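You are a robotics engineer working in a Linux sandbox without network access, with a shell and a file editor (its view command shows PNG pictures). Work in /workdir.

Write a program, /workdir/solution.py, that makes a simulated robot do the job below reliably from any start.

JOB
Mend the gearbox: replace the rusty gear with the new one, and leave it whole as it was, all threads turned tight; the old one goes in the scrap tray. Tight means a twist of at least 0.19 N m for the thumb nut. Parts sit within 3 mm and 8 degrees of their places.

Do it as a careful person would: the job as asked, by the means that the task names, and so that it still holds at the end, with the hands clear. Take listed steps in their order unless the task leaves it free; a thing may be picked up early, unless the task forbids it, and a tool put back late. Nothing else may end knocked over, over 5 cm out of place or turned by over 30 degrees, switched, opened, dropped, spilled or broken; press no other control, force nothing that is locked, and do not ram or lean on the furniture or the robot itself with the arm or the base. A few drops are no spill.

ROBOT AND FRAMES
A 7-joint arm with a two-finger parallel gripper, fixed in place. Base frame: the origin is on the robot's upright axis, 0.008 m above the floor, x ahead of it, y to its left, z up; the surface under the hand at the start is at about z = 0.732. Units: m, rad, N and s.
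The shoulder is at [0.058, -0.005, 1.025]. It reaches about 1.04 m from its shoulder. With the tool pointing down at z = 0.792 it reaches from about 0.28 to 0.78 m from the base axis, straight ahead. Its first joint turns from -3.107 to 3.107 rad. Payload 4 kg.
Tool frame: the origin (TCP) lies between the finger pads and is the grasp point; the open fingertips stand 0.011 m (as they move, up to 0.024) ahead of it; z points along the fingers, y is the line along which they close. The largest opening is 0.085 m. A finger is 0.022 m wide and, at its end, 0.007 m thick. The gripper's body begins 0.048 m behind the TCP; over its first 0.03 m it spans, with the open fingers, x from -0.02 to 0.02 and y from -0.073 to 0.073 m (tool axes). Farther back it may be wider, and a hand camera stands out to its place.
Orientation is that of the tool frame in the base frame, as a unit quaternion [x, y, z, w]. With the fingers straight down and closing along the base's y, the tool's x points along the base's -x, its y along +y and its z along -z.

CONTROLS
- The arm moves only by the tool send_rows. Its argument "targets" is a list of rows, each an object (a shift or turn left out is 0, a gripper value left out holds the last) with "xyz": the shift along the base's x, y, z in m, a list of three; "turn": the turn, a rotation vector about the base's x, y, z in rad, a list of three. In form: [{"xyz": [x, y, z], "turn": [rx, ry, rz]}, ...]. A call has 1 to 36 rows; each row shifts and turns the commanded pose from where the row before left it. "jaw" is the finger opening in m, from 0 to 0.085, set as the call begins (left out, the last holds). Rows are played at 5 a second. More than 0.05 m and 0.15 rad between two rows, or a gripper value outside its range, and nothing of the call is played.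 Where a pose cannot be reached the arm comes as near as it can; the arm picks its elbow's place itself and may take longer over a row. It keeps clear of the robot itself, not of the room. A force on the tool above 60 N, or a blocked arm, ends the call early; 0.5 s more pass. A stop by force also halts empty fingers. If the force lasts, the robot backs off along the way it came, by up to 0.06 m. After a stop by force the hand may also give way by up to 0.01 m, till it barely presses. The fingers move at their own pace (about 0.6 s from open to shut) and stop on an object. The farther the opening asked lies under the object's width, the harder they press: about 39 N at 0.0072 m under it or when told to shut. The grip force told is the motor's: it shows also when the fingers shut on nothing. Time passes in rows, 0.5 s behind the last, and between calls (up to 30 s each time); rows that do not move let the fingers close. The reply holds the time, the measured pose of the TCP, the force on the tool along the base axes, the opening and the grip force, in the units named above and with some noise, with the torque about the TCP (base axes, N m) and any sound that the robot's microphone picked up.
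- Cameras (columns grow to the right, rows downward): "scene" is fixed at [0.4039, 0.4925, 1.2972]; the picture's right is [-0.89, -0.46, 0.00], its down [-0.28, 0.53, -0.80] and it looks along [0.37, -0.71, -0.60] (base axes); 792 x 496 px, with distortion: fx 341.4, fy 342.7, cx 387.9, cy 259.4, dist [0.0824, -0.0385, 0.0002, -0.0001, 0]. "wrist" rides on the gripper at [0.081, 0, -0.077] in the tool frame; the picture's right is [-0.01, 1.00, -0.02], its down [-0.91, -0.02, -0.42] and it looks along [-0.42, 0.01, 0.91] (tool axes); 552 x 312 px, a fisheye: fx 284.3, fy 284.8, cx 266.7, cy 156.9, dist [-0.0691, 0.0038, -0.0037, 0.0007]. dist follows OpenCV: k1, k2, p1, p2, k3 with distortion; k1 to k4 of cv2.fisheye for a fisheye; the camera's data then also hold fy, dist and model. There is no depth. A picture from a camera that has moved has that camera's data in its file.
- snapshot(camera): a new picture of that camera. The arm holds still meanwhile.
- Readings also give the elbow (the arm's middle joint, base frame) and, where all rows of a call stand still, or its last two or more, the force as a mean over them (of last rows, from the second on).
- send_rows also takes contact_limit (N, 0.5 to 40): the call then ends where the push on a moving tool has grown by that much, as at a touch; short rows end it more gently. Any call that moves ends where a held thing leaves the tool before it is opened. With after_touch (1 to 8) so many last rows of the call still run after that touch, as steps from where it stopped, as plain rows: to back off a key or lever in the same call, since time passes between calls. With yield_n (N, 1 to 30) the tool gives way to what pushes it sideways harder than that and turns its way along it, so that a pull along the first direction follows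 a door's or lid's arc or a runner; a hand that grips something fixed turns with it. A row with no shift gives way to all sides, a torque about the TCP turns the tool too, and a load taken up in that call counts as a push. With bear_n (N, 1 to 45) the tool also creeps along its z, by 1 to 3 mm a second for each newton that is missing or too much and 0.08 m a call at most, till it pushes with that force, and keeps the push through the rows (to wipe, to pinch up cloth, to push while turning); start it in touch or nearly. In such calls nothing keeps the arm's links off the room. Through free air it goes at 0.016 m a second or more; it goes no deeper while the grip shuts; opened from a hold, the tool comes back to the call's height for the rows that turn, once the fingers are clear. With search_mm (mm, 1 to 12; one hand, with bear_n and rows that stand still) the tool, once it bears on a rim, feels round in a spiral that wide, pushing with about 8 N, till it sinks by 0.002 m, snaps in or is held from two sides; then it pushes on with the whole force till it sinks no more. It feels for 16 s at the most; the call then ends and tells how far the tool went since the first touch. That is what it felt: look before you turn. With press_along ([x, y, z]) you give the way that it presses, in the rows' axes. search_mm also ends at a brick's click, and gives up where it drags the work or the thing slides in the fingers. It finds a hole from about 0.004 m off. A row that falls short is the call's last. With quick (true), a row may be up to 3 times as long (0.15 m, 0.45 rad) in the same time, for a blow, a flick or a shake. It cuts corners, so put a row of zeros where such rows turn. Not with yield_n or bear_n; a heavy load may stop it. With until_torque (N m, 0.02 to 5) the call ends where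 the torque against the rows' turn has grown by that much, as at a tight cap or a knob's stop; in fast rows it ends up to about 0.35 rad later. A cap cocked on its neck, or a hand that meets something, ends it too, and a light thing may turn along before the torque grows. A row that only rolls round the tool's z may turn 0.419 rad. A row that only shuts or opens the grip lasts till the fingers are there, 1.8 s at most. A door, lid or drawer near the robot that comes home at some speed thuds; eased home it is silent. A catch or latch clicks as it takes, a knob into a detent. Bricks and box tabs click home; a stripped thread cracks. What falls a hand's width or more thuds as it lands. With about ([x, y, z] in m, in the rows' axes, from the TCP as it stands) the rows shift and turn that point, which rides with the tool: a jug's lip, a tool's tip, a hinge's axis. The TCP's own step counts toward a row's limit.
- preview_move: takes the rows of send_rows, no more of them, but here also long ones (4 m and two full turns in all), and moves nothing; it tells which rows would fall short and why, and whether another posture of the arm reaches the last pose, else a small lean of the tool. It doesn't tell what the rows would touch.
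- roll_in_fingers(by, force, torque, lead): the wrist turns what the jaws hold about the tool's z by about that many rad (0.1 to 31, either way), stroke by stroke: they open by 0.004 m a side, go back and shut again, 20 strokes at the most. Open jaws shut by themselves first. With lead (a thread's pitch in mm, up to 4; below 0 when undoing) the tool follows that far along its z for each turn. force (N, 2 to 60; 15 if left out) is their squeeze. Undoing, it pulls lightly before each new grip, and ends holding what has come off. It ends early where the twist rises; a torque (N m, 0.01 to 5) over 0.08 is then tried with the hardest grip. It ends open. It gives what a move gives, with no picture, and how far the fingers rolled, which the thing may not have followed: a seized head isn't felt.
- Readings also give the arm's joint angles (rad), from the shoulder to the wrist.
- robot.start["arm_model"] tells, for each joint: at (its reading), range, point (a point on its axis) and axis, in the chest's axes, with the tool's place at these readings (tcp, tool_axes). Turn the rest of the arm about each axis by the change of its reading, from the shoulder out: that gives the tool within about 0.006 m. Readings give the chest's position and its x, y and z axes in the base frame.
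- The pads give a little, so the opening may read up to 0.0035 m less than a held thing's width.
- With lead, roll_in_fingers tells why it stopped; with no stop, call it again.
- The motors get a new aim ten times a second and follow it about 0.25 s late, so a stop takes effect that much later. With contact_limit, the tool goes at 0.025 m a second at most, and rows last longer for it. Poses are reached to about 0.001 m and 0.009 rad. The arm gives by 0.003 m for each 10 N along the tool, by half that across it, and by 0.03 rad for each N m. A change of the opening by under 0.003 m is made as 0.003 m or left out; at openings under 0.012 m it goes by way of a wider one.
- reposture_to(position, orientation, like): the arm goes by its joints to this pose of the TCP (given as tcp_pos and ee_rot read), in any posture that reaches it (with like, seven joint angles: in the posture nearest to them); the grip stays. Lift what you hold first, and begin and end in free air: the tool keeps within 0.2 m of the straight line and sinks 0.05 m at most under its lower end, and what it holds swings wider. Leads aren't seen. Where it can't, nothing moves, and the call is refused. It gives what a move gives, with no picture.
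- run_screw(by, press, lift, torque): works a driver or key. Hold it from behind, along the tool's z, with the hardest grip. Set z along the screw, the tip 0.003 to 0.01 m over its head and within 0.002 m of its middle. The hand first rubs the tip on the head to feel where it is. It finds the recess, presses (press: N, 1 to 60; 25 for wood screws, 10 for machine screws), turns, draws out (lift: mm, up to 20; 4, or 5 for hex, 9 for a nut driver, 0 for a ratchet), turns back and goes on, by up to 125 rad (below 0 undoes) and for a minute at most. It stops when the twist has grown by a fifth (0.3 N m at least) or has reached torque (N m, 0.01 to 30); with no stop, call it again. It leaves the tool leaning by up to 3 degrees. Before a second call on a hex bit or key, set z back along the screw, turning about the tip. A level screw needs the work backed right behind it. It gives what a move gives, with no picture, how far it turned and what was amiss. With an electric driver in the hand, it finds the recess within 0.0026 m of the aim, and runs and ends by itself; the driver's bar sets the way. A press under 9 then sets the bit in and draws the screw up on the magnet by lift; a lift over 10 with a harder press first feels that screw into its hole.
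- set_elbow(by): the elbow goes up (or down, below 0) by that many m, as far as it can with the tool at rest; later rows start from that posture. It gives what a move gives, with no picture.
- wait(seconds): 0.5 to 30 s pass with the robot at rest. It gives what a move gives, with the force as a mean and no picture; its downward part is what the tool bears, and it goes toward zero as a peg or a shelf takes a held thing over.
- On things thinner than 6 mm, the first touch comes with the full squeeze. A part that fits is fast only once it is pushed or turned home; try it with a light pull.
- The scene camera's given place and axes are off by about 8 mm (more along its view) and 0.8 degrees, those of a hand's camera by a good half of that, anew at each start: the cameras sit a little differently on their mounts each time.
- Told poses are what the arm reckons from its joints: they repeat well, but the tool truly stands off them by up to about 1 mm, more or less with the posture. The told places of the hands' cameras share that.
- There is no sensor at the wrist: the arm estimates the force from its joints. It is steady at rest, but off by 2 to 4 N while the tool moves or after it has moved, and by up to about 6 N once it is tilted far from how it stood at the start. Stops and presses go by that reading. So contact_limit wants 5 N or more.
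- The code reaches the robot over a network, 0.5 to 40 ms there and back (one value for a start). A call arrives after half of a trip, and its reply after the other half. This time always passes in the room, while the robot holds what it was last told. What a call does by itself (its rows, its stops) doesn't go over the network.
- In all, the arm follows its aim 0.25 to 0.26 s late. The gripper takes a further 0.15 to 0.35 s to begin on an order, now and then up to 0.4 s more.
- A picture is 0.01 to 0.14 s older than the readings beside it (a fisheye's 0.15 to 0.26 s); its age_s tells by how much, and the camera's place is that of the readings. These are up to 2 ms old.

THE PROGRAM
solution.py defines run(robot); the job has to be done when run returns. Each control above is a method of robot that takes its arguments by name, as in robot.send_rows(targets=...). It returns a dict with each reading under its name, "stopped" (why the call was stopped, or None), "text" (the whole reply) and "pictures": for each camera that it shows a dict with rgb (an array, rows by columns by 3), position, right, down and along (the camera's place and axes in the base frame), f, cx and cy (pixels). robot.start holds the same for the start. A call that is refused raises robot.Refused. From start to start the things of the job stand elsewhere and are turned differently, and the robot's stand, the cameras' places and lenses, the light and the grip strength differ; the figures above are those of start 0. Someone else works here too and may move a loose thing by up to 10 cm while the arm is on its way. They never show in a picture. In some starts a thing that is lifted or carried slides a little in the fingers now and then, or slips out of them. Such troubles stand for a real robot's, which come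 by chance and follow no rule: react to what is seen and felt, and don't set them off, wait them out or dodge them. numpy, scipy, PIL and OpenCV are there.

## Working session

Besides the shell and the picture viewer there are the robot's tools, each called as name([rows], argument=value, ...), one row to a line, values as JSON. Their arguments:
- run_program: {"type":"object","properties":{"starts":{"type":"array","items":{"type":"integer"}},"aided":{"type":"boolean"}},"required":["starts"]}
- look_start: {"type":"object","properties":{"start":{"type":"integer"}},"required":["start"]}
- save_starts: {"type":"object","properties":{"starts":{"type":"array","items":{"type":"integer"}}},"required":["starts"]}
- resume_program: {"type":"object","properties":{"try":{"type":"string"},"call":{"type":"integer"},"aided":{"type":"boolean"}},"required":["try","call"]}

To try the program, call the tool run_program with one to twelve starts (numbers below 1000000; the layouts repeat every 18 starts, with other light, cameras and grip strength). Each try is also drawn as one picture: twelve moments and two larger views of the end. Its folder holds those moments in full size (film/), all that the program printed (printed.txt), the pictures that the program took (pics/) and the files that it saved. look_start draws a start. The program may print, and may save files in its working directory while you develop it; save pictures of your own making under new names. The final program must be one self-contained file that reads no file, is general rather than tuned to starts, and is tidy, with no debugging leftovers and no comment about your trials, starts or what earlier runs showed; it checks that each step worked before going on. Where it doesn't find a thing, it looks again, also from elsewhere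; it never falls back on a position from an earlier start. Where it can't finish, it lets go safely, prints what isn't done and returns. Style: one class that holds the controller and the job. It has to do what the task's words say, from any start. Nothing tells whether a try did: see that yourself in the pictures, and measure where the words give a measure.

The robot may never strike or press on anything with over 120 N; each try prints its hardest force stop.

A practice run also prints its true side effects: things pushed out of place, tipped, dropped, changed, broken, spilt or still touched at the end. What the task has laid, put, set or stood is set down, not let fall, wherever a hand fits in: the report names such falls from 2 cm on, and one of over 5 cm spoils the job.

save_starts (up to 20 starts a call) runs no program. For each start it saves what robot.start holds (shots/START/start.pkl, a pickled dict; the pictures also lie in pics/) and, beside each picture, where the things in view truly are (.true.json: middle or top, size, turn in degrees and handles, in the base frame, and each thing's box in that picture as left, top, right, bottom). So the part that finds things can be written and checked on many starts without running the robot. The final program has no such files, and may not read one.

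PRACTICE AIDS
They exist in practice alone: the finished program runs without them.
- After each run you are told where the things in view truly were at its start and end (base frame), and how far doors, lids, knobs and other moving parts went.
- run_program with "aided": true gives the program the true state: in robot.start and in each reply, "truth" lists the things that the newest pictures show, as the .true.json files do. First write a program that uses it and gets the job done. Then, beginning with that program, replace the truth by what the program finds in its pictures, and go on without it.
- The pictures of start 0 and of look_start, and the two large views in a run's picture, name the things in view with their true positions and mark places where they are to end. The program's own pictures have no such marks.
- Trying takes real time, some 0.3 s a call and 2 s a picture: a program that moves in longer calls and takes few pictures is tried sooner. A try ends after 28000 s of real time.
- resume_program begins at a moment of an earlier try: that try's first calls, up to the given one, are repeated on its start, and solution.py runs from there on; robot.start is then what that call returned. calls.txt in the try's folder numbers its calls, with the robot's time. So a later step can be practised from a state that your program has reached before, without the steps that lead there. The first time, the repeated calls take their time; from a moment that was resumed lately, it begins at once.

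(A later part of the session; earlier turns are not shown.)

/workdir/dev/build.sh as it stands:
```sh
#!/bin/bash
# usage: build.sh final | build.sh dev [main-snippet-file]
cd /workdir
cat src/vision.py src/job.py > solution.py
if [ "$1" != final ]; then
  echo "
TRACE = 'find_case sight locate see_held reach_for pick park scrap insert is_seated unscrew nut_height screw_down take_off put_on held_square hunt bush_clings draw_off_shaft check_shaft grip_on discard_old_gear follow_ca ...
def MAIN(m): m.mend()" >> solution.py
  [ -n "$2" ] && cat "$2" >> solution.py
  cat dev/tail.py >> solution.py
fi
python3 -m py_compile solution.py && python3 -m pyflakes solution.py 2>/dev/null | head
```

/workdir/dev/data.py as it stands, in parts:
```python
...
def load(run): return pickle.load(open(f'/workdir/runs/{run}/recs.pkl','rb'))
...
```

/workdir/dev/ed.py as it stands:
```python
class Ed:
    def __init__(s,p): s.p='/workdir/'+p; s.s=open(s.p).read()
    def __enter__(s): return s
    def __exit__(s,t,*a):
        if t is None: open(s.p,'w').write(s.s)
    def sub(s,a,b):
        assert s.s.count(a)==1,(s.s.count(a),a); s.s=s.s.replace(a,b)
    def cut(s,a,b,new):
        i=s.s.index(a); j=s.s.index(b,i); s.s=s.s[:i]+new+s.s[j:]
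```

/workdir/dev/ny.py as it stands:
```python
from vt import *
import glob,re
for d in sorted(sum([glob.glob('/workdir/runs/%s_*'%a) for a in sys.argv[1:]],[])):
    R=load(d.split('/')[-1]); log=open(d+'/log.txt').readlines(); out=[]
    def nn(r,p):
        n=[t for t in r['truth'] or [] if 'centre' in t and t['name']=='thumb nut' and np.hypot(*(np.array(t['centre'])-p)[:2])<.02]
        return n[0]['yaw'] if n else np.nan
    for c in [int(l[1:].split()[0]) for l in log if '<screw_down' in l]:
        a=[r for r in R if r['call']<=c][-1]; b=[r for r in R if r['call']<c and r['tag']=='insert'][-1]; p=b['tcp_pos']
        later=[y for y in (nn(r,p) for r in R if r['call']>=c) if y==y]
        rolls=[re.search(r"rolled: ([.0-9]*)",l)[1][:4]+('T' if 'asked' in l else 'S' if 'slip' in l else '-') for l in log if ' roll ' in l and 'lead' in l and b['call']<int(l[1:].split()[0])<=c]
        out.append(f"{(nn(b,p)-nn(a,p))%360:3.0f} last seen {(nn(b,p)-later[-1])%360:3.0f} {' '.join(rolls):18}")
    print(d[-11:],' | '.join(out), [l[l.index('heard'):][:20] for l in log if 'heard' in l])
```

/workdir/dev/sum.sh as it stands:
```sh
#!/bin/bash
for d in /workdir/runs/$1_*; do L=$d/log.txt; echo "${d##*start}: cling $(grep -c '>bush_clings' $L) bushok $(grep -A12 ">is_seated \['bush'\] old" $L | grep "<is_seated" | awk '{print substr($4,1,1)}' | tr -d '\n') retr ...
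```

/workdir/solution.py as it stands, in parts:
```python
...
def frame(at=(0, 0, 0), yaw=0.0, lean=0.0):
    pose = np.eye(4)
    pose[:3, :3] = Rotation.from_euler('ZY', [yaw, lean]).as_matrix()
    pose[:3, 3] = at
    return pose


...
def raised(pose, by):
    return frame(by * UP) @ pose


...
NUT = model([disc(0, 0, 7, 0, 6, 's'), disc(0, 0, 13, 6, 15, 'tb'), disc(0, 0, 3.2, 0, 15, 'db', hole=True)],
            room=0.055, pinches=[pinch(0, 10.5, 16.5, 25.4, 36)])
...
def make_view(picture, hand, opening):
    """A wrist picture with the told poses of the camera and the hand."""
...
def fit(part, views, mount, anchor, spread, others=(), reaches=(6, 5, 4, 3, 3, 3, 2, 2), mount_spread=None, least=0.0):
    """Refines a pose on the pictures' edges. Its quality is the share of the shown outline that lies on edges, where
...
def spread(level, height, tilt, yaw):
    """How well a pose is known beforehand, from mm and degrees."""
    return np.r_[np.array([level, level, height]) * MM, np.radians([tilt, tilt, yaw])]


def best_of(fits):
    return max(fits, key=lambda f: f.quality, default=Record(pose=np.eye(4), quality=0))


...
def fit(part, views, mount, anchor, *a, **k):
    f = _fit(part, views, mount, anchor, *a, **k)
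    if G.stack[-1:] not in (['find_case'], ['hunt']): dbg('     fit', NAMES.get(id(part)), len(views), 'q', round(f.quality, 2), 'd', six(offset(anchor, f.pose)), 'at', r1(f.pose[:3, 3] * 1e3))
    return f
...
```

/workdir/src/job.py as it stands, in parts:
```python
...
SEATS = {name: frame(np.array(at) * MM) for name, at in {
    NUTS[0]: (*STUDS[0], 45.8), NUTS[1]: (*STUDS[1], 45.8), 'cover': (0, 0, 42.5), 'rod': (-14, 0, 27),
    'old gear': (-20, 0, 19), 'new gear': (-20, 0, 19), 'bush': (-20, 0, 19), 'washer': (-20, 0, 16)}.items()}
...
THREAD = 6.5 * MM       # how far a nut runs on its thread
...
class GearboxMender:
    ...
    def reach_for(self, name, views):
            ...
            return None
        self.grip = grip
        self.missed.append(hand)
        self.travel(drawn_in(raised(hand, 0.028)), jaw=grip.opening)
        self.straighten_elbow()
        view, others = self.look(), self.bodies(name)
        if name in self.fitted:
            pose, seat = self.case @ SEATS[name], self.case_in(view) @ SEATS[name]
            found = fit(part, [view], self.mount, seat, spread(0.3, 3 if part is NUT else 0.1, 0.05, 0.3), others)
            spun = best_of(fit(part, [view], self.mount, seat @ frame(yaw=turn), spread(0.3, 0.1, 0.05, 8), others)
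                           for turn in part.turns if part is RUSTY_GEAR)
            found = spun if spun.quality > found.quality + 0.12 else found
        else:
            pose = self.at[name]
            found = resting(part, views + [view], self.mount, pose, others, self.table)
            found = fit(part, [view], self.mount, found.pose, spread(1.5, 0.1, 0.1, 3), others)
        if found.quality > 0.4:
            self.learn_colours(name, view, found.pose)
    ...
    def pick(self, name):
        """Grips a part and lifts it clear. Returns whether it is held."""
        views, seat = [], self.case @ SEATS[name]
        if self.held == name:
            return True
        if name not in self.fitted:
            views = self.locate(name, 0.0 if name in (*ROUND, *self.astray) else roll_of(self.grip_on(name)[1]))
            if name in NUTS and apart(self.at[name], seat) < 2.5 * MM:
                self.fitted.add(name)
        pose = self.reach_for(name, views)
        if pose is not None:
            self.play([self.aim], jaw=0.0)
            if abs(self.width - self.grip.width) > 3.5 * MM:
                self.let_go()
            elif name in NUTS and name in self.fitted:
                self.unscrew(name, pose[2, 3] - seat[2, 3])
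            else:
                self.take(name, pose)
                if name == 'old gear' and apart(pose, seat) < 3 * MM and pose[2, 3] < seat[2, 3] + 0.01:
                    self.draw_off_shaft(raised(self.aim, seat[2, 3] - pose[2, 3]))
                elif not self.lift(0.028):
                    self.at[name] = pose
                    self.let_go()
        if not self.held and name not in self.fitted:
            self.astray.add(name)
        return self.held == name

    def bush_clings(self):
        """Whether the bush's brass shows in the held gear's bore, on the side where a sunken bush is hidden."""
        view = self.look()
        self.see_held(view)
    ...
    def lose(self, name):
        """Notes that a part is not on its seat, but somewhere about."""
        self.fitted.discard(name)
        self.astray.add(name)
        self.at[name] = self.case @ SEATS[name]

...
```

run_program(starts=[115,118,123,124,125,126,127,128,129,130,131,132], aided=true)

```text
start 115: the program ran to its end; ended at 889 s after 334 calls; force stops 0; side effects: none; picture: runs/048_start115/film.png
truly, at the start (base frame, m): gear case middle [0.61, -0.047, 0.777], turned -88.0 degrees; gear middle [0.79, 0.196, 0.755], turned 145.0 degrees; drive pinion middle [0.609, 0.009, 0.786], turned -88.0 degrees; drive slider middle [0.612, -0.112, 0.773], turned -88.0 degrees; gear case cover middle [0.61, -0.042, 0.798], turned -88.0 degrees; thumb nut middle [0.559, -0.009, 0.8], turned -88.0 degrees; thumb nut middle [0.662, -0.086, 0.8], turned -88.0 degrees; scrap tray top [0.686, -0.253, 0.75], turned -125.0 degrees; gear board middle [0.656, 0.298, 0.755], turned -128.0 degrees; scrap tray middle [0.686, -0.253, 0.759], turned -125.0 degrees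; gearbox leaflet middle [0.926, 0.015, 0.879], turned -97.0 degrees
truly, at the end (base frame, m): gear case middle [0.611, -0.047, 0.777], turned -88.0 degrees; drive pinion middle [0.609, 0.009, 0.786], turned -89.0 degrees; drive slider middle [0.612, -0.112, 0.773], turned -88.0 degrees; slider wiper middle [0.612, -0.114, 0.781], turned -88.0 degrees; gear case cover middle [0.61, -0.042, 0.798], turned -88.0 degrees; thumb nut middle [0.56, -0.009, 0.8], turned 6.0 degrees; thumb nut middle [0.662, -0.086, 0.8], turned 102.0 degrees; rusty gear middle [0.685, -0.253, 0.759], turned -107.0 degrees; scrap tray top [0.686, -0.253, 0.75], turned -125.0 degrees; scrap tray middle [0.686, -0.253, 0.759], turned -125.0 degrees; gearbox leaflet middle [0.926, 0.015, 0.879], turned -97.0 degrees; gear board middle [0.656, 0.298, 0.755], turned -128.0 degrees
The gearbox is mended.
sim 889.1 real 1939 calls 334

start 118: the program ran to its end; ended at 829 s after 314 calls; force stops 0; side effects: none; picture: runs/048_start118/film.png
truly, at the start (base frame, m): gear case middle [0.554, 0.098, 0.77], turned -91.0 degrees; gear middle [0.593, 0.32, 0.757], turned 92.0 degrees; drive pinion middle [0.555, 0.155, 0.779], turned -91.0 degrees; drive slider middle [0.553, 0.033, 0.766], turned -91.0 degrees; gear case cover middle [0.554, 0.103, 0.791], turned -91.0 degrees; thumb nut middle [0.505, 0.139, 0.793], turned -91.0 degrees; thumb nut middle [0.603, 0.057, 0.793], turned -91.0 degrees; scrap tray top [0.684, -0.105, 0.743], turned -39.0 degrees; gear board middle [0.589, 0.411, 0.748], turned -84.0 degrees
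truly, at the end (base frame, m): gear case middle [0.553, 0.098, 0.77], turned -91.0 degrees; drive pinion middle [0.554, 0.154, 0.779], turned -91.0 degrees; drive slider middle [0.553, 0.033, 0.766], turned -91.0 degrees; slider wiper middle [0.553, 0.031, 0.774], turned -91.0 degrees; gear case cover middle [0.553, 0.102, 0.791], turned -91.0 degrees; thumb nut middle [0.504, 0.138, 0.793], turned 94.0 degrees; thumb nut middle [0.603, 0.057, 0.793], turned 98.0 degrees; rusty gear middle [0.684, -0.105, 0.752], turned -116.0 degrees; scrap tray top [0.684, -0.105, 0.743], turned -39.0 degrees; scrap tray middle [0.684, -0.105, 0.752], turned -39.0 degrees; gearbox leaflet middle [0.873, 0.19, 0.872], turned -83.0 degrees; gear board middle [0.589, 0.411, 0.748], turned -84.0 degrees
The gearbox is mended.
sim 829.5 real 1884 calls 314

start 123: the program ran to its end; ended at 898 s after 325 calls; force stops 0; side effects: none; picture: runs/048_start123/film.png
truly, at the start (base frame, m): gear case middle [0.626, 0.031, 0.766], turned -107.0 degrees; gear middle [0.812, 0.276, 0.754], turned 117.0 degrees; drive pinion middle [0.643, 0.085, 0.775], turned -107.0 degrees; drive slider middle [0.608, -0.032, 0.763], turned -107.0 degrees; slider wiper middle [0.607, -0.034, 0.77], turned -107.0 degrees; gear case cover middle [0.628, 0.035, 0.787], turned -107.0 degrees; thumb nut middle [0.59, 0.083, 0.789], turned -107.0 degrees; thumb nut middle [0.663, -0.022, 0.789], turned -107.0 degrees; scrap tray top [0.731, -0.246, 0.74], turned -95.0 degrees
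truly, at the end (base frame, m): gear case middle [0.626, 0.031, 0.766], turned -107.0 degrees; drive pinion middle [0.643, 0.085, 0.775], turned -107.0 degrees; drive slider middle [0.608, -0.031, 0.763], turned -106.0 degrees; slider wiper middle [0.607, -0.033, 0.77], turned -106.0 degrees; gear case cover middle [0.629, 0.036, 0.787], turned -107.0 degrees; thumb nut middle [0.59, 0.083, 0.789], turned 88.0 degrees; thumb nut middle [0.663, -0.022, 0.789], turned 83.0 degrees; rusty gear middle [0.728, -0.245, 0.749], turned -134.0 degrees; scrap tray top [0.731, -0.246, 0.74], turned -95.0 degrees; scrap tray middle [0.731, -0.246, 0.748], turned -95.0 degrees; gear board middle [0.786, 0.289, 0.744], turned -112.0 degrees; gearbox leaflet middle [1.023, 0.087, 0.868], turned -90.0 degrees
The gearbox is mended.
sim 897.6 real 1946 calls 325

start 124: the program ran to its end; ended at 984 s after 331 calls; force stops 0; side effects: none; picture: runs/048_start124/film.png
truly, at the start (base frame, m): gear case middle [0.686, 0.184, 0.767], turned -100.0 degrees; gear middle [0.706, 0.469, 0.75], turned -147.0 degrees; drive pinion middle [0.695, 0.24, 0.776], turned -100.0 degrees; drive slider middle [0.674, 0.12, 0.763], turned -100.0 degrees; gear case cover middle [0.686, 0.189, 0.788], turned -100.0 degrees; thumb nut middle [0.643, 0.232, 0.79], turned -100.0 degrees; thumb nut middle [0.728, 0.136, 0.79], turned -100.0 degrees; scrap tray top [0.668, -0.094, 0.74], turned -57.0 degrees
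truly, at the end (base frame, m): gear case middle [0.685, 0.184, 0.767], turned -100.0 degrees; drive pinion middle [0.695, 0.241, 0.776], turned -97.0 degrees; drive slider middle [0.674, 0.121, 0.763], turned -99.0 degrees; slider wiper middle [0.674, 0.119, 0.77], turned -100.0 degrees; gear case cover middle [0.686, 0.189, 0.788], turned -100.0 degrees; thumb nut middle [0.643, 0.232, 0.79], turned -3.0 degrees; thumb nut middle [0.728, 0.136, 0.79], turned -5.0 degrees; rusty gear middle [0.668, -0.094, 0.749], turned -129.0 degrees; scrap tray top [0.668, -0.094, 0.74], turned -57.0 degrees; scrap tray middle [0.668, -0.094, 0.749], turned -57.0 degrees; gearbox leaflet middle [0.912, 0.261, 0.869], turned -82.0 degrees; gear board middle [0.594, 0.452, 0.745], turned -68.0 degrees
The gearbox is mended.
sim 983.9 real 2314 calls 331

start 125: the program ran to its end; ended at 1018 s after 347 calls; force stops 0; side effects: none; picture: runs/048_start125/film.png
truly, at the start (base frame, m): gear case middle [0.69, 0.044, 0.779], turned -48.0 degrees; gear middle [0.755, 0.297, 0.766], turned 152.0 degrees; drive pinion middle [0.651, 0.085, 0.788], turned -48.0 degrees; drive slider middle [0.734, -0.004, 0.775], turned -48.0 degrees; gear case cover middle [0.686, 0.047, 0.8], turned -48.0 degrees; thumb nut middle [0.626, 0.039, 0.802], turned -48.0 degrees; thumb nut middle [0.754, 0.048, 0.802], turned -48.0 degrees; scrap tray top [0.741, -0.189, 0.752], turned -115.0 degrees; scrap tray middle [0.741, -0.189, 0.761], turned -115.0 degrees
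truly, at the end (base frame, m): gear case middle [0.69, 0.043, 0.779], turned -47.0 degrees; drive pinion middle [0.651, 0.085, 0.788], turned -43.0 degrees; drive slider middle [0.733, -0.004, 0.775], turned -48.0 degrees; slider wiper middle [0.735, -0.006, 0.783], turned -48.0 degrees; gear case cover middle [0.687, 0.047, 0.8], turned -48.0 degrees; thumb nut middle [0.626, 0.039, 0.802], turned 141.0 degrees; thumb nut middle [0.753, 0.048, 0.802], turned 47.0 degrees; rusty gear middle [0.74, -0.189, 0.761], turned -64.0 degrees; scrap tray top [0.741, -0.189, 0.752], turned -115.0 degrees; scrap tray middle [0.741, -0.189, 0.761], turned -115.0 degrees; gearbox leaflet middle [0.996, 0.171, 0.881], turned -94.0 degrees; gear board middle [0.761, 0.379, 0.757], turned -91.0 degrees
The gearbox is mended.
sim 1018.2 real 2222 calls 347

start 126: the program ran to its end; ended at 1025 s after 405 calls; force stops 0; side effects: none; picture: runs/048_start126/film.png
truly, at the start (base frame, m): gear case middle [0.559, 0.04, 0.763], turned -94.0 degrees; gear middle [0.644, 0.304, 0.75], turned 126.0 degrees; drive pinion middle [0.563, 0.097, 0.772], turned -94.0 degrees; drive slider middle [0.554, -0.025, 0.76], turned -94.0 degrees; slider wiper middle [0.554, -0.027, 0.767], turned -94.0 degrees; gear case cover middle [0.559, 0.045, 0.784], turned -94.0 degrees; thumb nut middle [0.512, 0.084, 0.786], turned -94.0 degrees; thumb nut middle [0.605, -0.003, 0.786], turned -94.0 degrees; scrap tray top [0.555, -0.165, 0.736], turned -88.0 degrees; scrap tray middle [0.555, -0.165, 0.745], turned -88.0 degrees; green work t-shirt middle [0.672, -0.378, 0.792], its own corners (two of the hem, then the upper outer ends) [[0.709, -0.295, 0.739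], [0.69, -0.335, 0.739], [0.63, -0.302, 0.755], [0.647, -0.297, 0.739]], the middle of its top edge [0.664, -0.396, 0.834], 10% lying open; small laundry basket middle [0.668, -0.385, 0.777], turned -92.0 degrees
truly, at the end (base frame, m): gear case middle [0.558, 0.041, 0.763], turned -95.0 degrees; drive pinion middle [0.563, 0.097, 0.772], turned -86.0 degrees; drive slider middle [0.554, -0.024, 0.76], turned -94.0 degrees; slider wiper middle [0.553, -0.026, 0.767], turned -94.0 degrees; gear case cover middle [0.558, 0.046, 0.784], turned -94.0 degrees; thumb nut middle [0.512, 0.084, 0.786], turned -93.0 degrees; thumb nut middle [0.605, -0.003, 0.786], turned 90.0 degrees; rusty gear middle [0.556, -0.165, 0.745], turned -121.0 degrees; scrap tray top [0.555, -0.165, 0.736], turned -88.0 degrees; gearbox leaflet middle [0.817, 0.033, 0.865], turned -101.0 degrees; scrap tray middle [0.555, -0.165, 0.745], turned -88.0 degrees; green work t-shirt middle [0.672, -0.378, 0.792], its own corners (two of the hem, then the upper outer ends) [[0.709, -0.295, 0.739], [0.69, -0.335, 0.739], [0.63, -0.302, 0.755], [0.647, -0.297, 0.739]], the middle of its top edge [0.664, -0.396, 0.834], 10% lying open; small laundry basket middle [0.668, -0.385, 0.777], turned -92.0 degrees; gear board middle [0.56, 0.378, 0.741], turned -88.0 degrees
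the first nut slipped out of the fingers
The gearbox is mended.
sim 1025.3 real 2064 calls 405

start 127: the program ran to its end; ended at 851 s after 307 calls; force stops 0; side effects: none; picture: runs/048_start127/film.png
truly, at the start (base frame, m): gear case middle [0.66, 0.058, 0.773], turned -150.0 degrees; gear middle [0.657, 0.329, 0.76], turned -141.0 degrees; drive pinion middle [0.71, 0.086, 0.782], turned -150.0 degrees; drive slider middle [0.604, 0.026, 0.769], turned -150.0 degrees; slider wiper middle [0.602, 0.025, 0.776], turned -150.0 degrees; gear case cover middle [0.664, 0.06, 0.794], turned -150.0 degrees; thumb nut middle [0.67, 0.121, 0.796], turned -150.0 degrees; thumb nut middle [0.65, -0.005, 0.796], turned -150.0 degrees; scrap tray top [0.705, -0.147, 0.746], turned -110.0 degrees; scrap tray middle [0.705, -0.147, 0.755], turned -110.0 degrees
truly, at the end (base frame, m): gear case middle [0.66, 0.058, 0.773], turned -151.0 degrees; drive pinion middle [0.71, 0.086, 0.782], turned -151.0 degrees; drive slider middle [0.604, 0.026, 0.769], turned -151.0 degrees; gear case cover middle [0.665, 0.061, 0.794], turned -151.0 degrees; thumb nut middle [0.67, 0.121, 0.796], turned 39.0 degrees; thumb nut middle [0.65, -0.005, 0.796], turned 41.0 degrees; rusty gear middle [0.704, -0.146, 0.755], turned -176.0 degrees; scrap tray top [0.705, -0.147, 0.746], turned -110.0 degrees; scrap tray middle [0.705, -0.147, 0.755], turned -110.0 degrees; gearbox leaflet middle [0.933, 0.154, 0.875], turned -85.0 degrees; green work t-shirt middle [0.748, -0.38, 0.802], its own corners (two of the hem, then the upper outer ends) [[0.788, -0.298, 0.749], [0.768, -0.337, 0.749], [0.708, -0.302, 0.765], [0.725, -0.297, 0.748]], the middle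 of its top edge [0.739, -0.398, 0.843], 10% lying open; gear board middle [0.667, 0.367, 0.751], turned -90.0 degrees; small laundry basket middle [0.744, -0.386, 0.787], turned -94.0 degrees
The gearbox is mended.
sim 851.1 real 1916 calls 307

start 128: the program ran to its end; ended at 1061 s after 387 calls; force stops 0; side effects: none; picture: runs/048_start128/film.png
truly, at the start (base frame, m): gear case middle [0.694, 0.112, 0.762], turned -61.0 degrees; gear middle [0.738, 0.36, 0.75], turned 97.0 degrees; drive pinion middle [0.667, 0.162, 0.771], turned -61.0 degrees; drive slider middle [0.726, 0.055, 0.759], turned -61.0 degrees; gear case cover middle [0.692, 0.116, 0.783], turned -61.0 degrees; thumb nut middle [0.631, 0.123, 0.785], turned -61.0 degrees; thumb nut middle [0.757, 0.101, 0.785], turned -61.0 degrees; scrap tray top [0.847, -0.072, 0.736], turned -121.0 degrees
truly, at the end (base frame, m): gear case middle [0.694, 0.112, 0.762], turned -61.0 degrees; drive pinion middle [0.667, 0.162, 0.771], turned -60.0 degrees; drive slider middle [0.726, 0.055, 0.759], turned -61.0 degrees; slider wiper middle [0.727, 0.053, 0.766], turned -61.0 degrees; gear case cover middle [0.693, 0.116, 0.783], turned -61.0 degrees; thumb nut middle [0.631, 0.123, 0.785], turned 123.0 degrees; thumb nut middle [0.758, 0.101, 0.785], turned 126.0 degrees; rusty gear middle [0.833, -0.071, 0.745], turned -73.0 degrees; scrap tray top [0.847, -0.072, 0.736], turned -121.0 degrees; scrap tray middle [0.847, -0.072, 0.744], turned -121.0 degrees; gearbox leaflet middle [0.974, 0.269, 0.865], turned -75.0 degrees; gear board middle [0.703, 0.44, 0.74], turned -89.0 degrees
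the first nut slipped out of the fingers
the first nut slipped out of the fingers
The gearbox is mended.
sim 1061.5 real 2176 calls 387

start 129: the program ran to its end; ended at 1163 s after 400 calls; force stops 0; side effects: none; picture: runs/048_start129/film.png
truly, at the start (base frame, m): gear case middle [0.706, 0.119, 0.768], turned -54.0 degrees; gear middle [0.665, 0.309, 0.756], turned 149.0 degrees; drive pinion middle [0.673, 0.165, 0.777], turned -54.0 degrees; drive slider middle [0.744, 0.066, 0.765], turned -54.0 degrees; gear case cover middle [0.703, 0.123, 0.789], turned -54.0 degrees; thumb nut middle [0.642, 0.123, 0.791], turned -54.0 degrees; thumb nut middle [0.77, 0.116, 0.791], turned -54.0 degrees; scrap tray top [0.757, -0.103, 0.742], turned -71.0 degrees
truly, at the end (base frame, m): gear case middle [0.706, 0.119, 0.768], turned -55.0 degrees; drive pinion middle [0.673, 0.165, 0.777], turned -54.0 degrees; drive slider middle [0.744, 0.066, 0.765], turned -54.0 degrees; slider wiper middle [0.745, 0.064, 0.772], turned -54.0 degrees; gear case cover middle [0.703, 0.122, 0.789], turned -54.0 degrees; thumb nut middle [0.642, 0.123, 0.791], turned -153.0 degrees; thumb nut middle [0.77, 0.115, 0.791], turned 126.0 degrees; rusty gear middle [0.747, -0.101, 0.751], turned -68.0 degrees; scrap tray top [0.757, -0.103, 0.742], turned -71.0 degrees; scrap tray middle [0.757, -0.103, 0.75], turned -71.0 degrees; gearbox leaflet middle [0.93, 0.162, 0.87], turned -88.0 degrees; gear board middle [0.655, 0.419, 0.746], turned -80.0 degrees
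the first nut slipped out of the fingers
The gearbox is mended.
sim 1162.7 real 2364 calls 400

start 130: the program ran to its end; ended at 847 s after 325 calls; force stops 0; side effects: none; picture: runs/048_start130/film.png
truly, at the start (base frame, m): gear case middle [0.471, 0.311, 0.772], turned -70.0 degrees; gear middle [0.52, 0.527, 0.759], turned 170.0 degrees; drive pinion middle [0.452, 0.365, 0.781], turned -70.0 degrees; drive slider middle [0.493, 0.25, 0.768], turned -70.0 degrees; gear case cover middle [0.469, 0.316, 0.793], turned -70.0 degrees; thumb nut middle [0.41, 0.332, 0.795], turned -70.0 degrees; thumb nut middle [0.532, 0.291, 0.795], turned -70.0 degrees; scrap tray top [0.636, 0.024, 0.745], turned -90.0 degrees
truly, at the end (base frame, m): gear case middle [0.471, 0.311, 0.772], turned -70.0 degrees; drive pinion middle [0.451, 0.365, 0.781], turned -70.0 degrees; drive slider middle [0.493, 0.25, 0.768], turned -69.0 degrees; slider wiper middle [0.493, 0.249, 0.776], turned -70.0 degrees; gear case cover middle [0.468, 0.317, 0.793], turned -70.0 degrees; thumb nut middle [0.41, 0.332, 0.795], turned 118.0 degrees; thumb nut middle [0.531, 0.291, 0.795], turned 118.0 degrees; rusty gear middle [0.636, 0.024, 0.754], turned -110.0 degrees; scrap tray top [0.636, 0.024, 0.745], turned -90.0 degrees; gearbox leaflet middle [0.822, 0.396, 0.874], turned -90.0 degrees; scrap tray middle [0.636, 0.024, 0.754], turned -90.0 degrees; gear board middle [0.522, 0.583, 0.75], turned -93.0 degrees
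The gearbox is mended.
sim 847.0 real 1961 calls 325

start 131: the program ran to its end; ended at 907 s after 329 calls; force stops 0; side effects: none; picture: runs/048_start131/film.png
truly, at the start (base frame, m): gear case middle [0.629, 0.26, 0.772], turned -50.0 degrees; gear middle [0.685, 0.55, 0.76], turned -46.0 degrees; drive pinion middle [0.593, 0.304, 0.781], turned -50.0 degrees; drive slider middle [0.671, 0.211, 0.769], turned -50.0 degrees; gear case cover middle [0.626, 0.264, 0.793], turned -50.0 degrees; thumb nut middle [0.565, 0.259, 0.795], turned -50.0 degrees; thumb nut middle [0.693, 0.262, 0.795], turned -50.0 degrees; scrap tray top [0.724, -0.007, 0.746], turned -91.0 degrees
truly, at the end (base frame, m): gear case middle [0.629, 0.261, 0.772], turned -50.0 degrees; drive pinion middle [0.593, 0.304, 0.781], turned -50.0 degrees; drive slider middle [0.671, 0.211, 0.769], turned -50.0 degrees; slider wiper middle [0.673, 0.21, 0.776], turned -50.0 degrees; gear case cover middle [0.627, 0.265, 0.793], turned -50.0 degrees; thumb nut middle [0.565, 0.259, 0.795], turned 138.0 degrees; thumb nut middle [0.693, 0.262, 0.795], turned 139.0 degrees; rusty gear middle [0.724, -0.006, 0.755], turned -75.0 degrees; scrap tray top [0.724, -0.007, 0.746], turned -91.0 degrees; scrap tray middle [0.724, -0.007, 0.754], turned -91.0 degrees; gearbox leaflet middle [0.944, 0.332, 0.875], turned -91.0 degrees; gear board middle [0.672, 0.541, 0.75], turned -75.0 degrees
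The gearbox is mended.
sim 907.3 real 1938 calls 329

start 132: the program ran to its end; ended at 900 s after 306 calls; force stops 0; side effects: none; picture: runs/048_start132/film.png
truly, at the start (base frame, m): gear case middle [0.666, 0.039, 0.777], turned -85.0 degrees; gear middle [0.727, 0.242, 0.764], turned 175.0 degrees; drive pinion middle [0.66, 0.096, 0.786], turned -85.0 degrees; drive slider middle [0.672, -0.025, 0.773], turned -85.0 degrees; slider wiper middle [0.672, -0.027, 0.781], turned -85.0 degrees; gear case cover middle [0.665, 0.044, 0.798], turned -85.0 degrees; thumb nut middle [0.612, 0.075, 0.8], turned -85.0 degrees; thumb nut middle [0.719, 0.004, 0.8], turned -85.0 degrees; scrap tray top [0.722, -0.194, 0.75], turned -89.0 degrees; scrap tray middle [0.722, -0.194, 0.759], turned -89.0 degrees
truly, at the end (base frame, m): gear case middle [0.665, 0.039, 0.777], turned -85.0 degrees; drive pinion middle [0.66, 0.096, 0.786], turned -84.0 degrees; drive slider middle [0.672, -0.025, 0.773], turned -84.0 degrees; slider wiper middle [0.672, -0.027, 0.781], turned -84.0 degrees; gear case cover middle [0.666, 0.045, 0.798], turned -85.0 degrees; thumb nut middle [0.612, 0.075, 0.8], turned 110.0 degrees; thumb nut middle [0.719, 0.004, 0.8], turned 109.0 degrees; rusty gear middle [0.722, -0.194, 0.759], turned -106.0 degrees; scrap tray top [0.722, -0.194, 0.75], turned -89.0 degrees; scrap tray middle [0.722, -0.194, 0.759], turned -89.0 degrees; gearbox leaflet middle [1.002, 0.066, 0.879], turned -88.0 degrees; gear board middle [0.739, 0.322, 0.755], turned -92.0 degrees
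The gearbox is mended.
sim 900.4 real 2155 calls 306
```

```bash
cd /workdir/dev; python3 ny.py 048; ./sum.sh 048; df -h /workdir | tail -1; grep -n 'slipped\|!' ../runs/048_start12[689]/log.txt | cut -c1-200 | head -30
```

```text
48_start115  22 last seen  22 2.95T              |  22 last seen  22 3.47T              []
48_start118  24 last seen  24 7.94T              |  23 last seen  23 2.89T              []
48_start123  24 last seen  24 7.76T              |  24 last seen  24 7.85T              []
48_start124  23 last seen  23 15.7- 1.65T        |  22 last seen  22 7.95T              []
48_start125  25 last seen  25 8.02T              |  22 last seen  22 12.8T              []
48_start126  28 last seen  28 3.00T              |  23 last seen  23 0.27T              []
48_start127  25 last seen  25 3.36T              |  22 last seen  22 8.02T              []
48_start128  23 last seen  23 8.02T              |  25 last seen  25 7.95T              []
48_start129  25 last seen  25 8.02T              |  25 last seen  25 7.78T              []
48_start130  24 last seen  24 3.00T              |  23 last seen  23 2.61T              []
48_start131  24 last seen  23 8.02T              |  23 last seen  23 3.01T              []
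48_start132  23 last seen  23 12.7- 0.03T        |  23 last seen  23 7.95T              []
115: cling 1 bushok T retry 1 hunt 0 notsq 1 search 0 mesh 0 liftF 0 seatF 0 tight T T 
118: cling 2 bushok T retry 0 hunt 0 notsq 0 search 1 mesh 0 liftF 1 seatF 0 tight T T 
123: cling 2 bushok T retry 1 hunt 0 notsq 1 search 1 mesh 0 liftF 0 seatF 0 tight T T 
124: cling 4 bushok T retry 1 hunt 0 notsq 1 search 2 mesh 0 liftF 0 seatF 0 tight T T 
125: cling 5 bushok T retry 2 hunt 2 notsq 1 search 0 mesh 1 liftF 0 seatF 0 tight T T 
126: cling 3 bushok T retry 10 hunt 1 notsq 0 search 0 mesh 1 liftF 0 seatF 0 tight T T 
127: cling 2 bushok T retry 0 hunt 0 notsq 0 search 0 mesh 0 liftF 0 seatF 0 tight T T 
128: cling 5 bushok T retry 4 hunt 2 notsq 2 search 0 mesh 0 liftF 0 seatF 0 tight T T 
129: cling 5 bushok T retry 4 hunt 3 notsq 2 search 0 mesh 0 liftF 0 seatF 0 tight T T 
130: cling 5 bushok T retry 0 hunt 0 notsq 0 search 1 mesh 1 liftF 1 seatF 0 tight T T 
131: cling 3 bushok T retry 1 hunt 0 notsq 1 search 0 mesh 0 liftF 0 seatF 0 tight T T 
132: cling 1 bushok T retry 0 hunt 0 notsq 0 search 2 mesh 1 liftF 0 seatF 0 tight T T 
/dev/vda        252G   14G   69G  17% /
../runs/048_start126/log.txt:75:[52 162] !lift InterruptedError('the first nut slipped out of the fingers')
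../runs/048_start126/log.txt:76:[52 162] !unscrew InterruptedError('the first nut slipped out of the fingers')
../runs/048_start126/log.txt:77:[52 162] !pick InterruptedError('the first nut slipped out of the fingers')
../runs/048_start126/log.txt:78:[52 162] !take_off InterruptedError('the first nut slipped out of the fingers')
../runs/048_start128/log.txt:654:[227 609] !lift InterruptedError('the first nut slipped out of the fingers')
../runs/048_start128/log.txt:655:[227 609] !pick InterruptedError('the first nut slipped out of the fingers')
../runs/048_start128/log.txt:656:[227 609] !put_on InterruptedError('the first nut slipped out of the fingers')
../runs/048_start128/log.txt:696:[244 653] !lift InterruptedError('the first nut slipped out of the fingers')
../runs/048_start128/log.txt:697:[244 653] !pick InterruptedError('the first nut slipped out of the fingers')
../runs/048_start128/log.txt:698:[244 653] !put_on InterruptedError('the first nut slipped out of the fingers')
../runs/048_start129/log.txt:79:[56 190] !lift InterruptedError('the first nut slipped out of the fingers')
../runs/048_start129/log.txt:80:[56 190] !unscrew InterruptedError('the first nut slipped out of the fingers')
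../runs/048_start129/log.txt:81:[56 190] !pick InterruptedError('the first nut slipped out of the fingers')
../runs/048_start129/log.txt:82:[56 190] !take_off InterruptedError('the first nut slipped out of the fingers')
```

```bash
cd /workdir/dev; grep -n '<take_off\|<put_on\|<discard\|<check_sh\|<pick\|follow_case\|HUNT' ../runs/048_start126/log.txt | cut -c1-140 | sed 's/  */ /g' | head -70
```

```text
80:[53 164] >follow_case [] 
98:[63 189] HUNT first nut 0.91 [511.6, 83.5, 792.9] tilt 0 [([0.512, 0.084, 0.792], 0), ([0.605, -0.003, 0.786], 0)]
106:[66 203] <pick False
107:[66 203] <take_off False
109:[67 204] >follow_case [] 
125:[73 219] <pick False
126:[73 219] <take_off False
128:[74 221] >follow_case [] 
144:[80 236] <pick False
145:[80 236] <take_off False
147:[81 238] >follow_case [] 
163:[87 252] <pick False
164:[87 252] <take_off False
166:[88 254] >follow_case [] 
182:[94 269] <pick False
183:[94 269] <take_off False
185:[95 271] >follow_case [] 
201:[101 286] <pick False
202:[101 286] <take_off False
204:[102 288] >follow_case [] 
220:[108 302] <pick False
221:[108 302] <take_off False
223:[109 304] >follow_case [] 
240:[116 320] <pick False
241:[116 320] <take_off False
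243:[117 322] >follow_case [] 
259:[123 336] <pick False
260:[123 336] <take_off False
262:[124 338] >follow_case [] 
287:[136 367] <pick True
305:[143 378] <take_off True
339:[167 478] <pick True
357:[174 490] <take_off True
373:[181 503] <pick True
392:[188 514] <take_off True
407:[194 526] <pick True
426:[201 538] <take_off True
504:[217 576] <pick True
535:[225 592] <discard_old_gear True
547:[227 596] <check_shaft True
549:[227 596] <put_on True
551:[227 596] <put_on True
592:[235 623] <pick True
630:[246 648] <put_on True
672:[254 672] <pick True
706:[263 686] <put_on True
734:[271 705] <pick True
758:[278 716] <put_on True
780:[286 731] <pick True
884:[338 864] <put_on True
906:[346 878] <pick True
1019:[403 1022] <put_on True
```

```bash
cd /workdir/dev; sed -n '70,127p;262,287p' ../runs/048_start126/log.txt | cut -c1-170 | sed 's/  */ /g'
```

```text
[49 150] send 14 {'jaw': 0.0} p [511.7, 83.8, 810.3] aimerr [-0.1, -0.6, -0.8] f [0.6, 1.6, -0.8] tz 0.05 w 0.0251 j3,7 -1.07 1.48 
[50 155] send 13 {'jaw': 0.036000000000000004} p [511.4, 85.2, 810.1] aimerr [-0.4, 0.8, -1.0] f [1.5, 0.1, -1.1] tz 0.04 w 0.036 j3,7 1.206 -1.422 
[51 160] send 14 {'jaw': 0.0} p [512.1, 84.1, 811.1] aimerr [0.3, -0.3, -0.7] f [0.0, -2.5, -1.6] tz 0.02 w 0.0257 j3,7 -0.993 1.525 
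[51 160] >lift [] first nut
[52 162] send 12 {'contact_limit': 6} p [512.1, 85.4, 827.6] aimerr [0.3, 1.0, -0.2] f [0.8, -0.7, -1.0] tz -0.05 w 0.0 j3,7 -1.016 1.546 stopped in row 11: the held t
[52 162] !lift InterruptedError('the first nut slipped out of the fingers')
[52 162] !unscrew InterruptedError('the first nut slipped out of the fingers')
[52 162] !pick InterruptedError('the first nut slipped out of the fingers')
[52 162] !take_off InterruptedError('the first nut slipped out of the fingers')
[53 164] send 6 {} p [511.5, 85.5, 858.2] aimerr [-0.6, 0.1, 0.6] f [1.4, -0.2, -1.6] tz -0.01 w 0.0 j3,7 -1.056 1.585 
[53 164] >follow_case [] 
[54 170] send 28 {'jaw': 0.085} p [559.3, 40.2, 923.1] aimerr [0.9, 0.8, 0.9] f [-0.5, 0.0, -0.9] tz -0.02 w 0.0851 j3,7 -0.239 -1.122 
[55 170] snap 14
[56 174] send 18 {'jaw': 0.085} p [559.3, 40.3, 923.0] aimerr [0.9, 0.9, 0.8] f [0.1, -1.2, -1.2] tz 0.05 w 0.0851 j3,7 -0.737 0.609 
[57 174] snap 15
[57 174] fit SHUT 2 q 0.87 d [-0.0, 0.4, 0.0, -0.0, -0.0, -0.0] at [558.9, 39.4, 732.2]
[57 174] fit SHUT 2 q 0.87 d [-0.0, 0.4, 0.0, -0.0, -0.0, -0.0] at [558.9, 39.4, 732.2]
[57 174] fit SHUT 2 q 0.42 d [-0.4, -0.7, 0.0, -0.0, -0.0, -0.1] at [560.3, 54.8, 732.2]
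[57 174] >take_off ['first nut'] 
[57 174] >pick ['first nut'] 
[57 174] >locate ['first nut'] 
[58 178] send 10 {'jaw': 0.085} p [512.7, 85.8, 883.2] aimerr [0.5, 0.4, 1.0] f [0.8, -0.4, 0.3] tz -0.04 w 0.0851 j3,7 -0.501 -0.295 
[59 178] snap 16
[59 178] >hunt ['first nut'] 
[60 182] send 18 {} p [513.3, 85.8, 893.4] aimerr [1.1, 0.4, 1.2] f [1.2, -0.8, -1.3] tz -0.05 w 0.0851 j3,7 0.035 -1.977 
[61 182] snap 17
[62 189] send 32 {} p [513.1, 85.6, 892.9] aimerr [0.9, 0.2, 0.7] f [0.5, -0.6, -0.1] tz -0.04 w 0.0851 j3,7 -1.005 1.396 
[63 189] snap 18
[63 189] HUNT first nut 0.91 [511.6, 83.5, 792.9] tilt 0 [([0.512, 0.084, 0.792], 0), ([0.605, -0.003, 0.786], 0)]
[63 189] >reach_for ['first nut'] 
[63 189] >grip_on ['first nut'] 
[64 202] send 36 {'jaw': 0.036000000000000004} p [512.9, 82.5, 833.4] aimerr [0.2, -1.2, 0.2] f [0.0, 0.8, -0.9] tz 0.09 w 0.0363 j3,7 0.183 -2.159 
[65 203] send 2 {'jaw': 0.036000000000000004} p [513.1, 82.5, 833.6] aimerr [0.4, -1.2, 0.6] f [0.0, 0.9, -0.7] tz 0.09 w 0.0363 j3,7 0.183 -2.159 
[66 203] snap 19
[66 203] fit SHUT 1 q 0.9 d [-0.4, -0.5, -0.5, 0.0, -0.0, 0.1] at [558.4, 39.9, 731.7]
[66 203] fit NUT 1 q 0.17 d [0.0, -0.0, -0.7, 0.0, 0.0, 0.0] at [512.1, 84.1, 776.8]
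[66 203] <pick False
[66 203] <take_off False
[67 204] send 6 {} p [513.4, 82.9, 862.9] aimerr [0.6, -0.6, -0.2] f [0.8, -0.1, -0.6] tz -0.02 w 0.0363 j3,7 0.175 -2.185 
[67 204] >follow_case [] 
[68 207] send 12 {'jaw': 0.085} p [559.0, 38.6, 922.8] aimerr [0.1, -0.8, 0.6] f [0.6, 0.0, -1.8] tz 0.04 w 0.0851 j3,7 -0.11 -1.054 
[69 207] snap 20
[70 212] send 18 {'jaw': 0.085} p [559.2, 39.2, 922.3] aimerr [0.3, -0.2, 0.1] f [0.3, -0.2, -0.5] tz 0.1 w 0.0851 j3,7 -0.644 0.66 
[71 212] snap 21
[71 212] fit SHUT 2 q 0.93 d [-0.3, -0.6, 0.0, -0.0, 0.0, 0.1] at [558.3, 39.7, 732.2]
[71 212] fit SHUT 2 q 0.93 d [-0.3, -0.6, 0.0, -0.0, 0.0, 0.1] at [558.3, 39.7, 732.2]
[71 212] fit SHUT 2 q 0.45 d [-0.7, 0.8, 0.0, -0.0, -0.0, 0.1] at [559.7, 55.0, 732.2]
[71 212] >take_off ['first nut'] 
[71 212] >pick ['first nut'] 
[71 212] >reach_for ['first nut'] 
[71 212] >grip_on ['first nut'] 
[72 219] send 30 {'jaw': 0.036000000000000004} p [512.9, 83.1, 833.9] aimerr [0.9, -0.9, 0.9] f [-0.3, 0.2, -0.6] tz 0.11 w 0.036 j3,7 0.232 -2.122 
[73 219] snap 22
[73 219] fit SHUT 1 q 0.89 d [-0.2, 0.3, -0.4, 0.0, -0.0, -0.1] at [558.6, 39.9, 731.8]
[73 219] fit NUT 1 q 0.17 d [0.0, 0.1, 2.2, -0.0, 0.0, 0.0] at [512.4, 84.2, 779.7]
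[73 219] <pick False
[73 219] <take_off False
[74 221] send 6 {} p [513.4, 82.3, 863.6] aimerr [0.5, -0.8, -0.3] f [0.0, 0.1, -0.6] tz 0.02 w 0.036 j3,7 0.248 -2.133 
[124 338] >follow_case [] 
[125 341] send 12 {'jaw': 0.085} p [558.2, 40.2, 922.1] aimerr [-0.0, 0.5, -0.1] f [1.0, -0.2, -1.3] tz -0.01 w 0.0851 j3,7 0.22 -0.897 
[126 341] snap 44
[127 345] send 18 {'jaw': 0.085} p [558.5, 39.9, 922.2] aimerr [0.3, 0.2, -0.0] f [-0.5, -1.1, 0.0] tz 0.08 w 0.0851 j3,7 -0.281 0.846 
[128 345] snap 45
[128 345] fit SHUT 2 q 0.92 d [-0.4, -0.1, 0.0, -0.0, 0.0, 0.0] at [558.1, 40.1, 732.2]
[128 345] fit SHUT 2 q 0.92 d [-0.4, -0.1, 0.0, -0.0, 0.0, 0.0] at [558.1, 40.1, 732.2]
[128 345] fit SHUT 2 q 0.46 d [-0.2, -1.2, 0.0, -0.0, -0.0, -0.0] at [559.5, 55.0, 732.2]
[128 345] >take_off ['first nut'] 
[128 345] >pick ['first nut'] 
[128 345] >reach_for ['first nut'] 
[128 345] >grip_on ['first nut'] 
[129 353] send 30 {'jaw': 0.036000000000000004} p [512.2, 83.8, 834.3] aimerr [0.2, -0.7, 1.3] f [0.4, -0.7, 0.1] tz 0.05 w 0.0356 j3,7 0.538 -1.908 
[130 354] set_ 0 {'by': 0.2} p [512.3, 83.9, 834.0] aimerr [0.3, -0.4, 0.7] f [0.3, -3.0, -1.1] tz 0.06 w 0.0356 j3,7 0.372 -2.026 out of reach, approached as far as t
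[131 354] snap 46
[131 354] fit SHUT 1 q 0.88 d [-0.1, 0.1, -0.3, 0.0, -0.0, 0.1] at [558.2, 40.2, 731.9]
[131 354] fit NUT 1 q 0.95 d [-0.1, -0.4, 6.3, 0.0, -0.0, 0.0] at [511.6, 84.6, 784.0]
[132 356] send 5 {} p [511.9, 85.0, 830.9] aimerr [0.3, 0.4, -0.1] f [0.6, -1.9, -1.1] tz 0.17 w 0.0356 j3,7 0.37 -2.026 
[133 358] send 9 {'contact_limit': 6} p [511.6, 85.0, 810.7] aimerr [0.0, 0.4, -0.3] f [0.4, 0.4, 0.1] tz 0.11 w 0.0356 j3,7 0.353 -2.005 
[134 359] send 1 {'jaw': 0.0} p [512.4, 84.8, 811.1] aimerr [0.8, 0.2, 0.1] f [2.7, 0.3, -0.2] tz 0.07 w 0.0261 j3,7 0.353 -2.004 
[134 359] >unscrew ['first nut'] 
[135 364] send 14 {'jaw': 0.0} p [511.2, 84.5, 811.4] aimerr [-0.4, -0.1, -0.3] f [0.6, -0.5, -0.8] tz 0.03 w 0.0261 j3,7 -1.103 1.461 
[135 364] >lift [] first nut
[136 367] send 12 {'contact_limit': 6} p [511.4, 85.2, 827.7] aimerr [-0.2, 0.6, -0.0] f [0.4, 0.0, -1.5] tz -0.07 w 0.0261 j3,7 -1.124 1.48 
[136 367] <lift True
[136 367] <pick True
```

```bash
cd /workdir/dev; python3 - <<'E'
from ed import Ed
with Ed('src/job.py') as e:
    e.sub('''            found = fit(part, [view], self.mount, seat, spread(0.3, 3 if part is NUT else 0.1, 0.05, 0.3), others)
            spun''','''            heights, unsure = ((0, THREAD / 2, THREAD), 3) if part is NUT else ((0,), 0.1)
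            found = best_of(fit(part, [view], self.mount, raised(seat, height), spread(0.3, unsure, 0.05, 0.3), others)
                            for height in heights)
            spun''')
    e.sub('''        if not self.held and name not in self.fitted:
            self.astray.add(name)
        return self.held == name
''','''        if not self.held and name not in self.fitted:
            self.astray.add(name)
        elif len(self.missed) > 2:
            self.missed.clear()
            self.lose(name)
        return self.held == name
''')
E
cd ..; awk 'length>120' src/*.py; dev/build.sh dev; cd dev; python3 - <<'E'
from vt import *
import solution as S
R=load('048_start126')
for i in (19,22,25,46):
    r=R[i]
    hand=S.frame(r['tcp_pos']); hand[:3,:3]=S.Rotation.from_quat(r['ee_rot']).as_matrix()@S.HAND_TO_TOOL
    v=S.make_view(r['pic'],hand,r['grip_width'])
    case=S.fit(S.SHUT_CASE,[v],r['mount'],r['case'],S.spread(1.5,.7,.03,.4),[(S.NUT,r['case']@S.SEATS[n]) for n in S.NUTS]).pose
    seat=case@S.SEATS['first nut']
    print(i,[(round(f.quality,2),round((f.pose[2,3]-seat[2,3])*1e3,1)) for f in (S.fit(S.NUT,[v],r['mount'],S.raised(seat,h),S.spread(.3,3,.05,.3),[(S.SHUT_CASE,case)]) for h in (0,.00325,.0065))])
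E
```

```text
19 [(np.float64(0.17), np.float64(-0.7)), (np.float64(0.94), np.float64(6.5)), (np.float64(0.94), np.float64(6.5))]
22 [(np.float64(0.17), np.float64(2.2)), (np.float64(0.92), np.float64(6.4)), (np.float64(0.92), np.float64(6.5))]
25 [(np.float64(0.14), np.float64(-1.5)), (np.float64(0.95), np.float64(6.5)), (np.float64(0.95), np.float64(6.5))]
46 [(np.float64(0.95), np.float64(6.3)), (np.float64(0.94), np.float64(6.4)), (np.float64(0.94), np.float64(6.4))]
```

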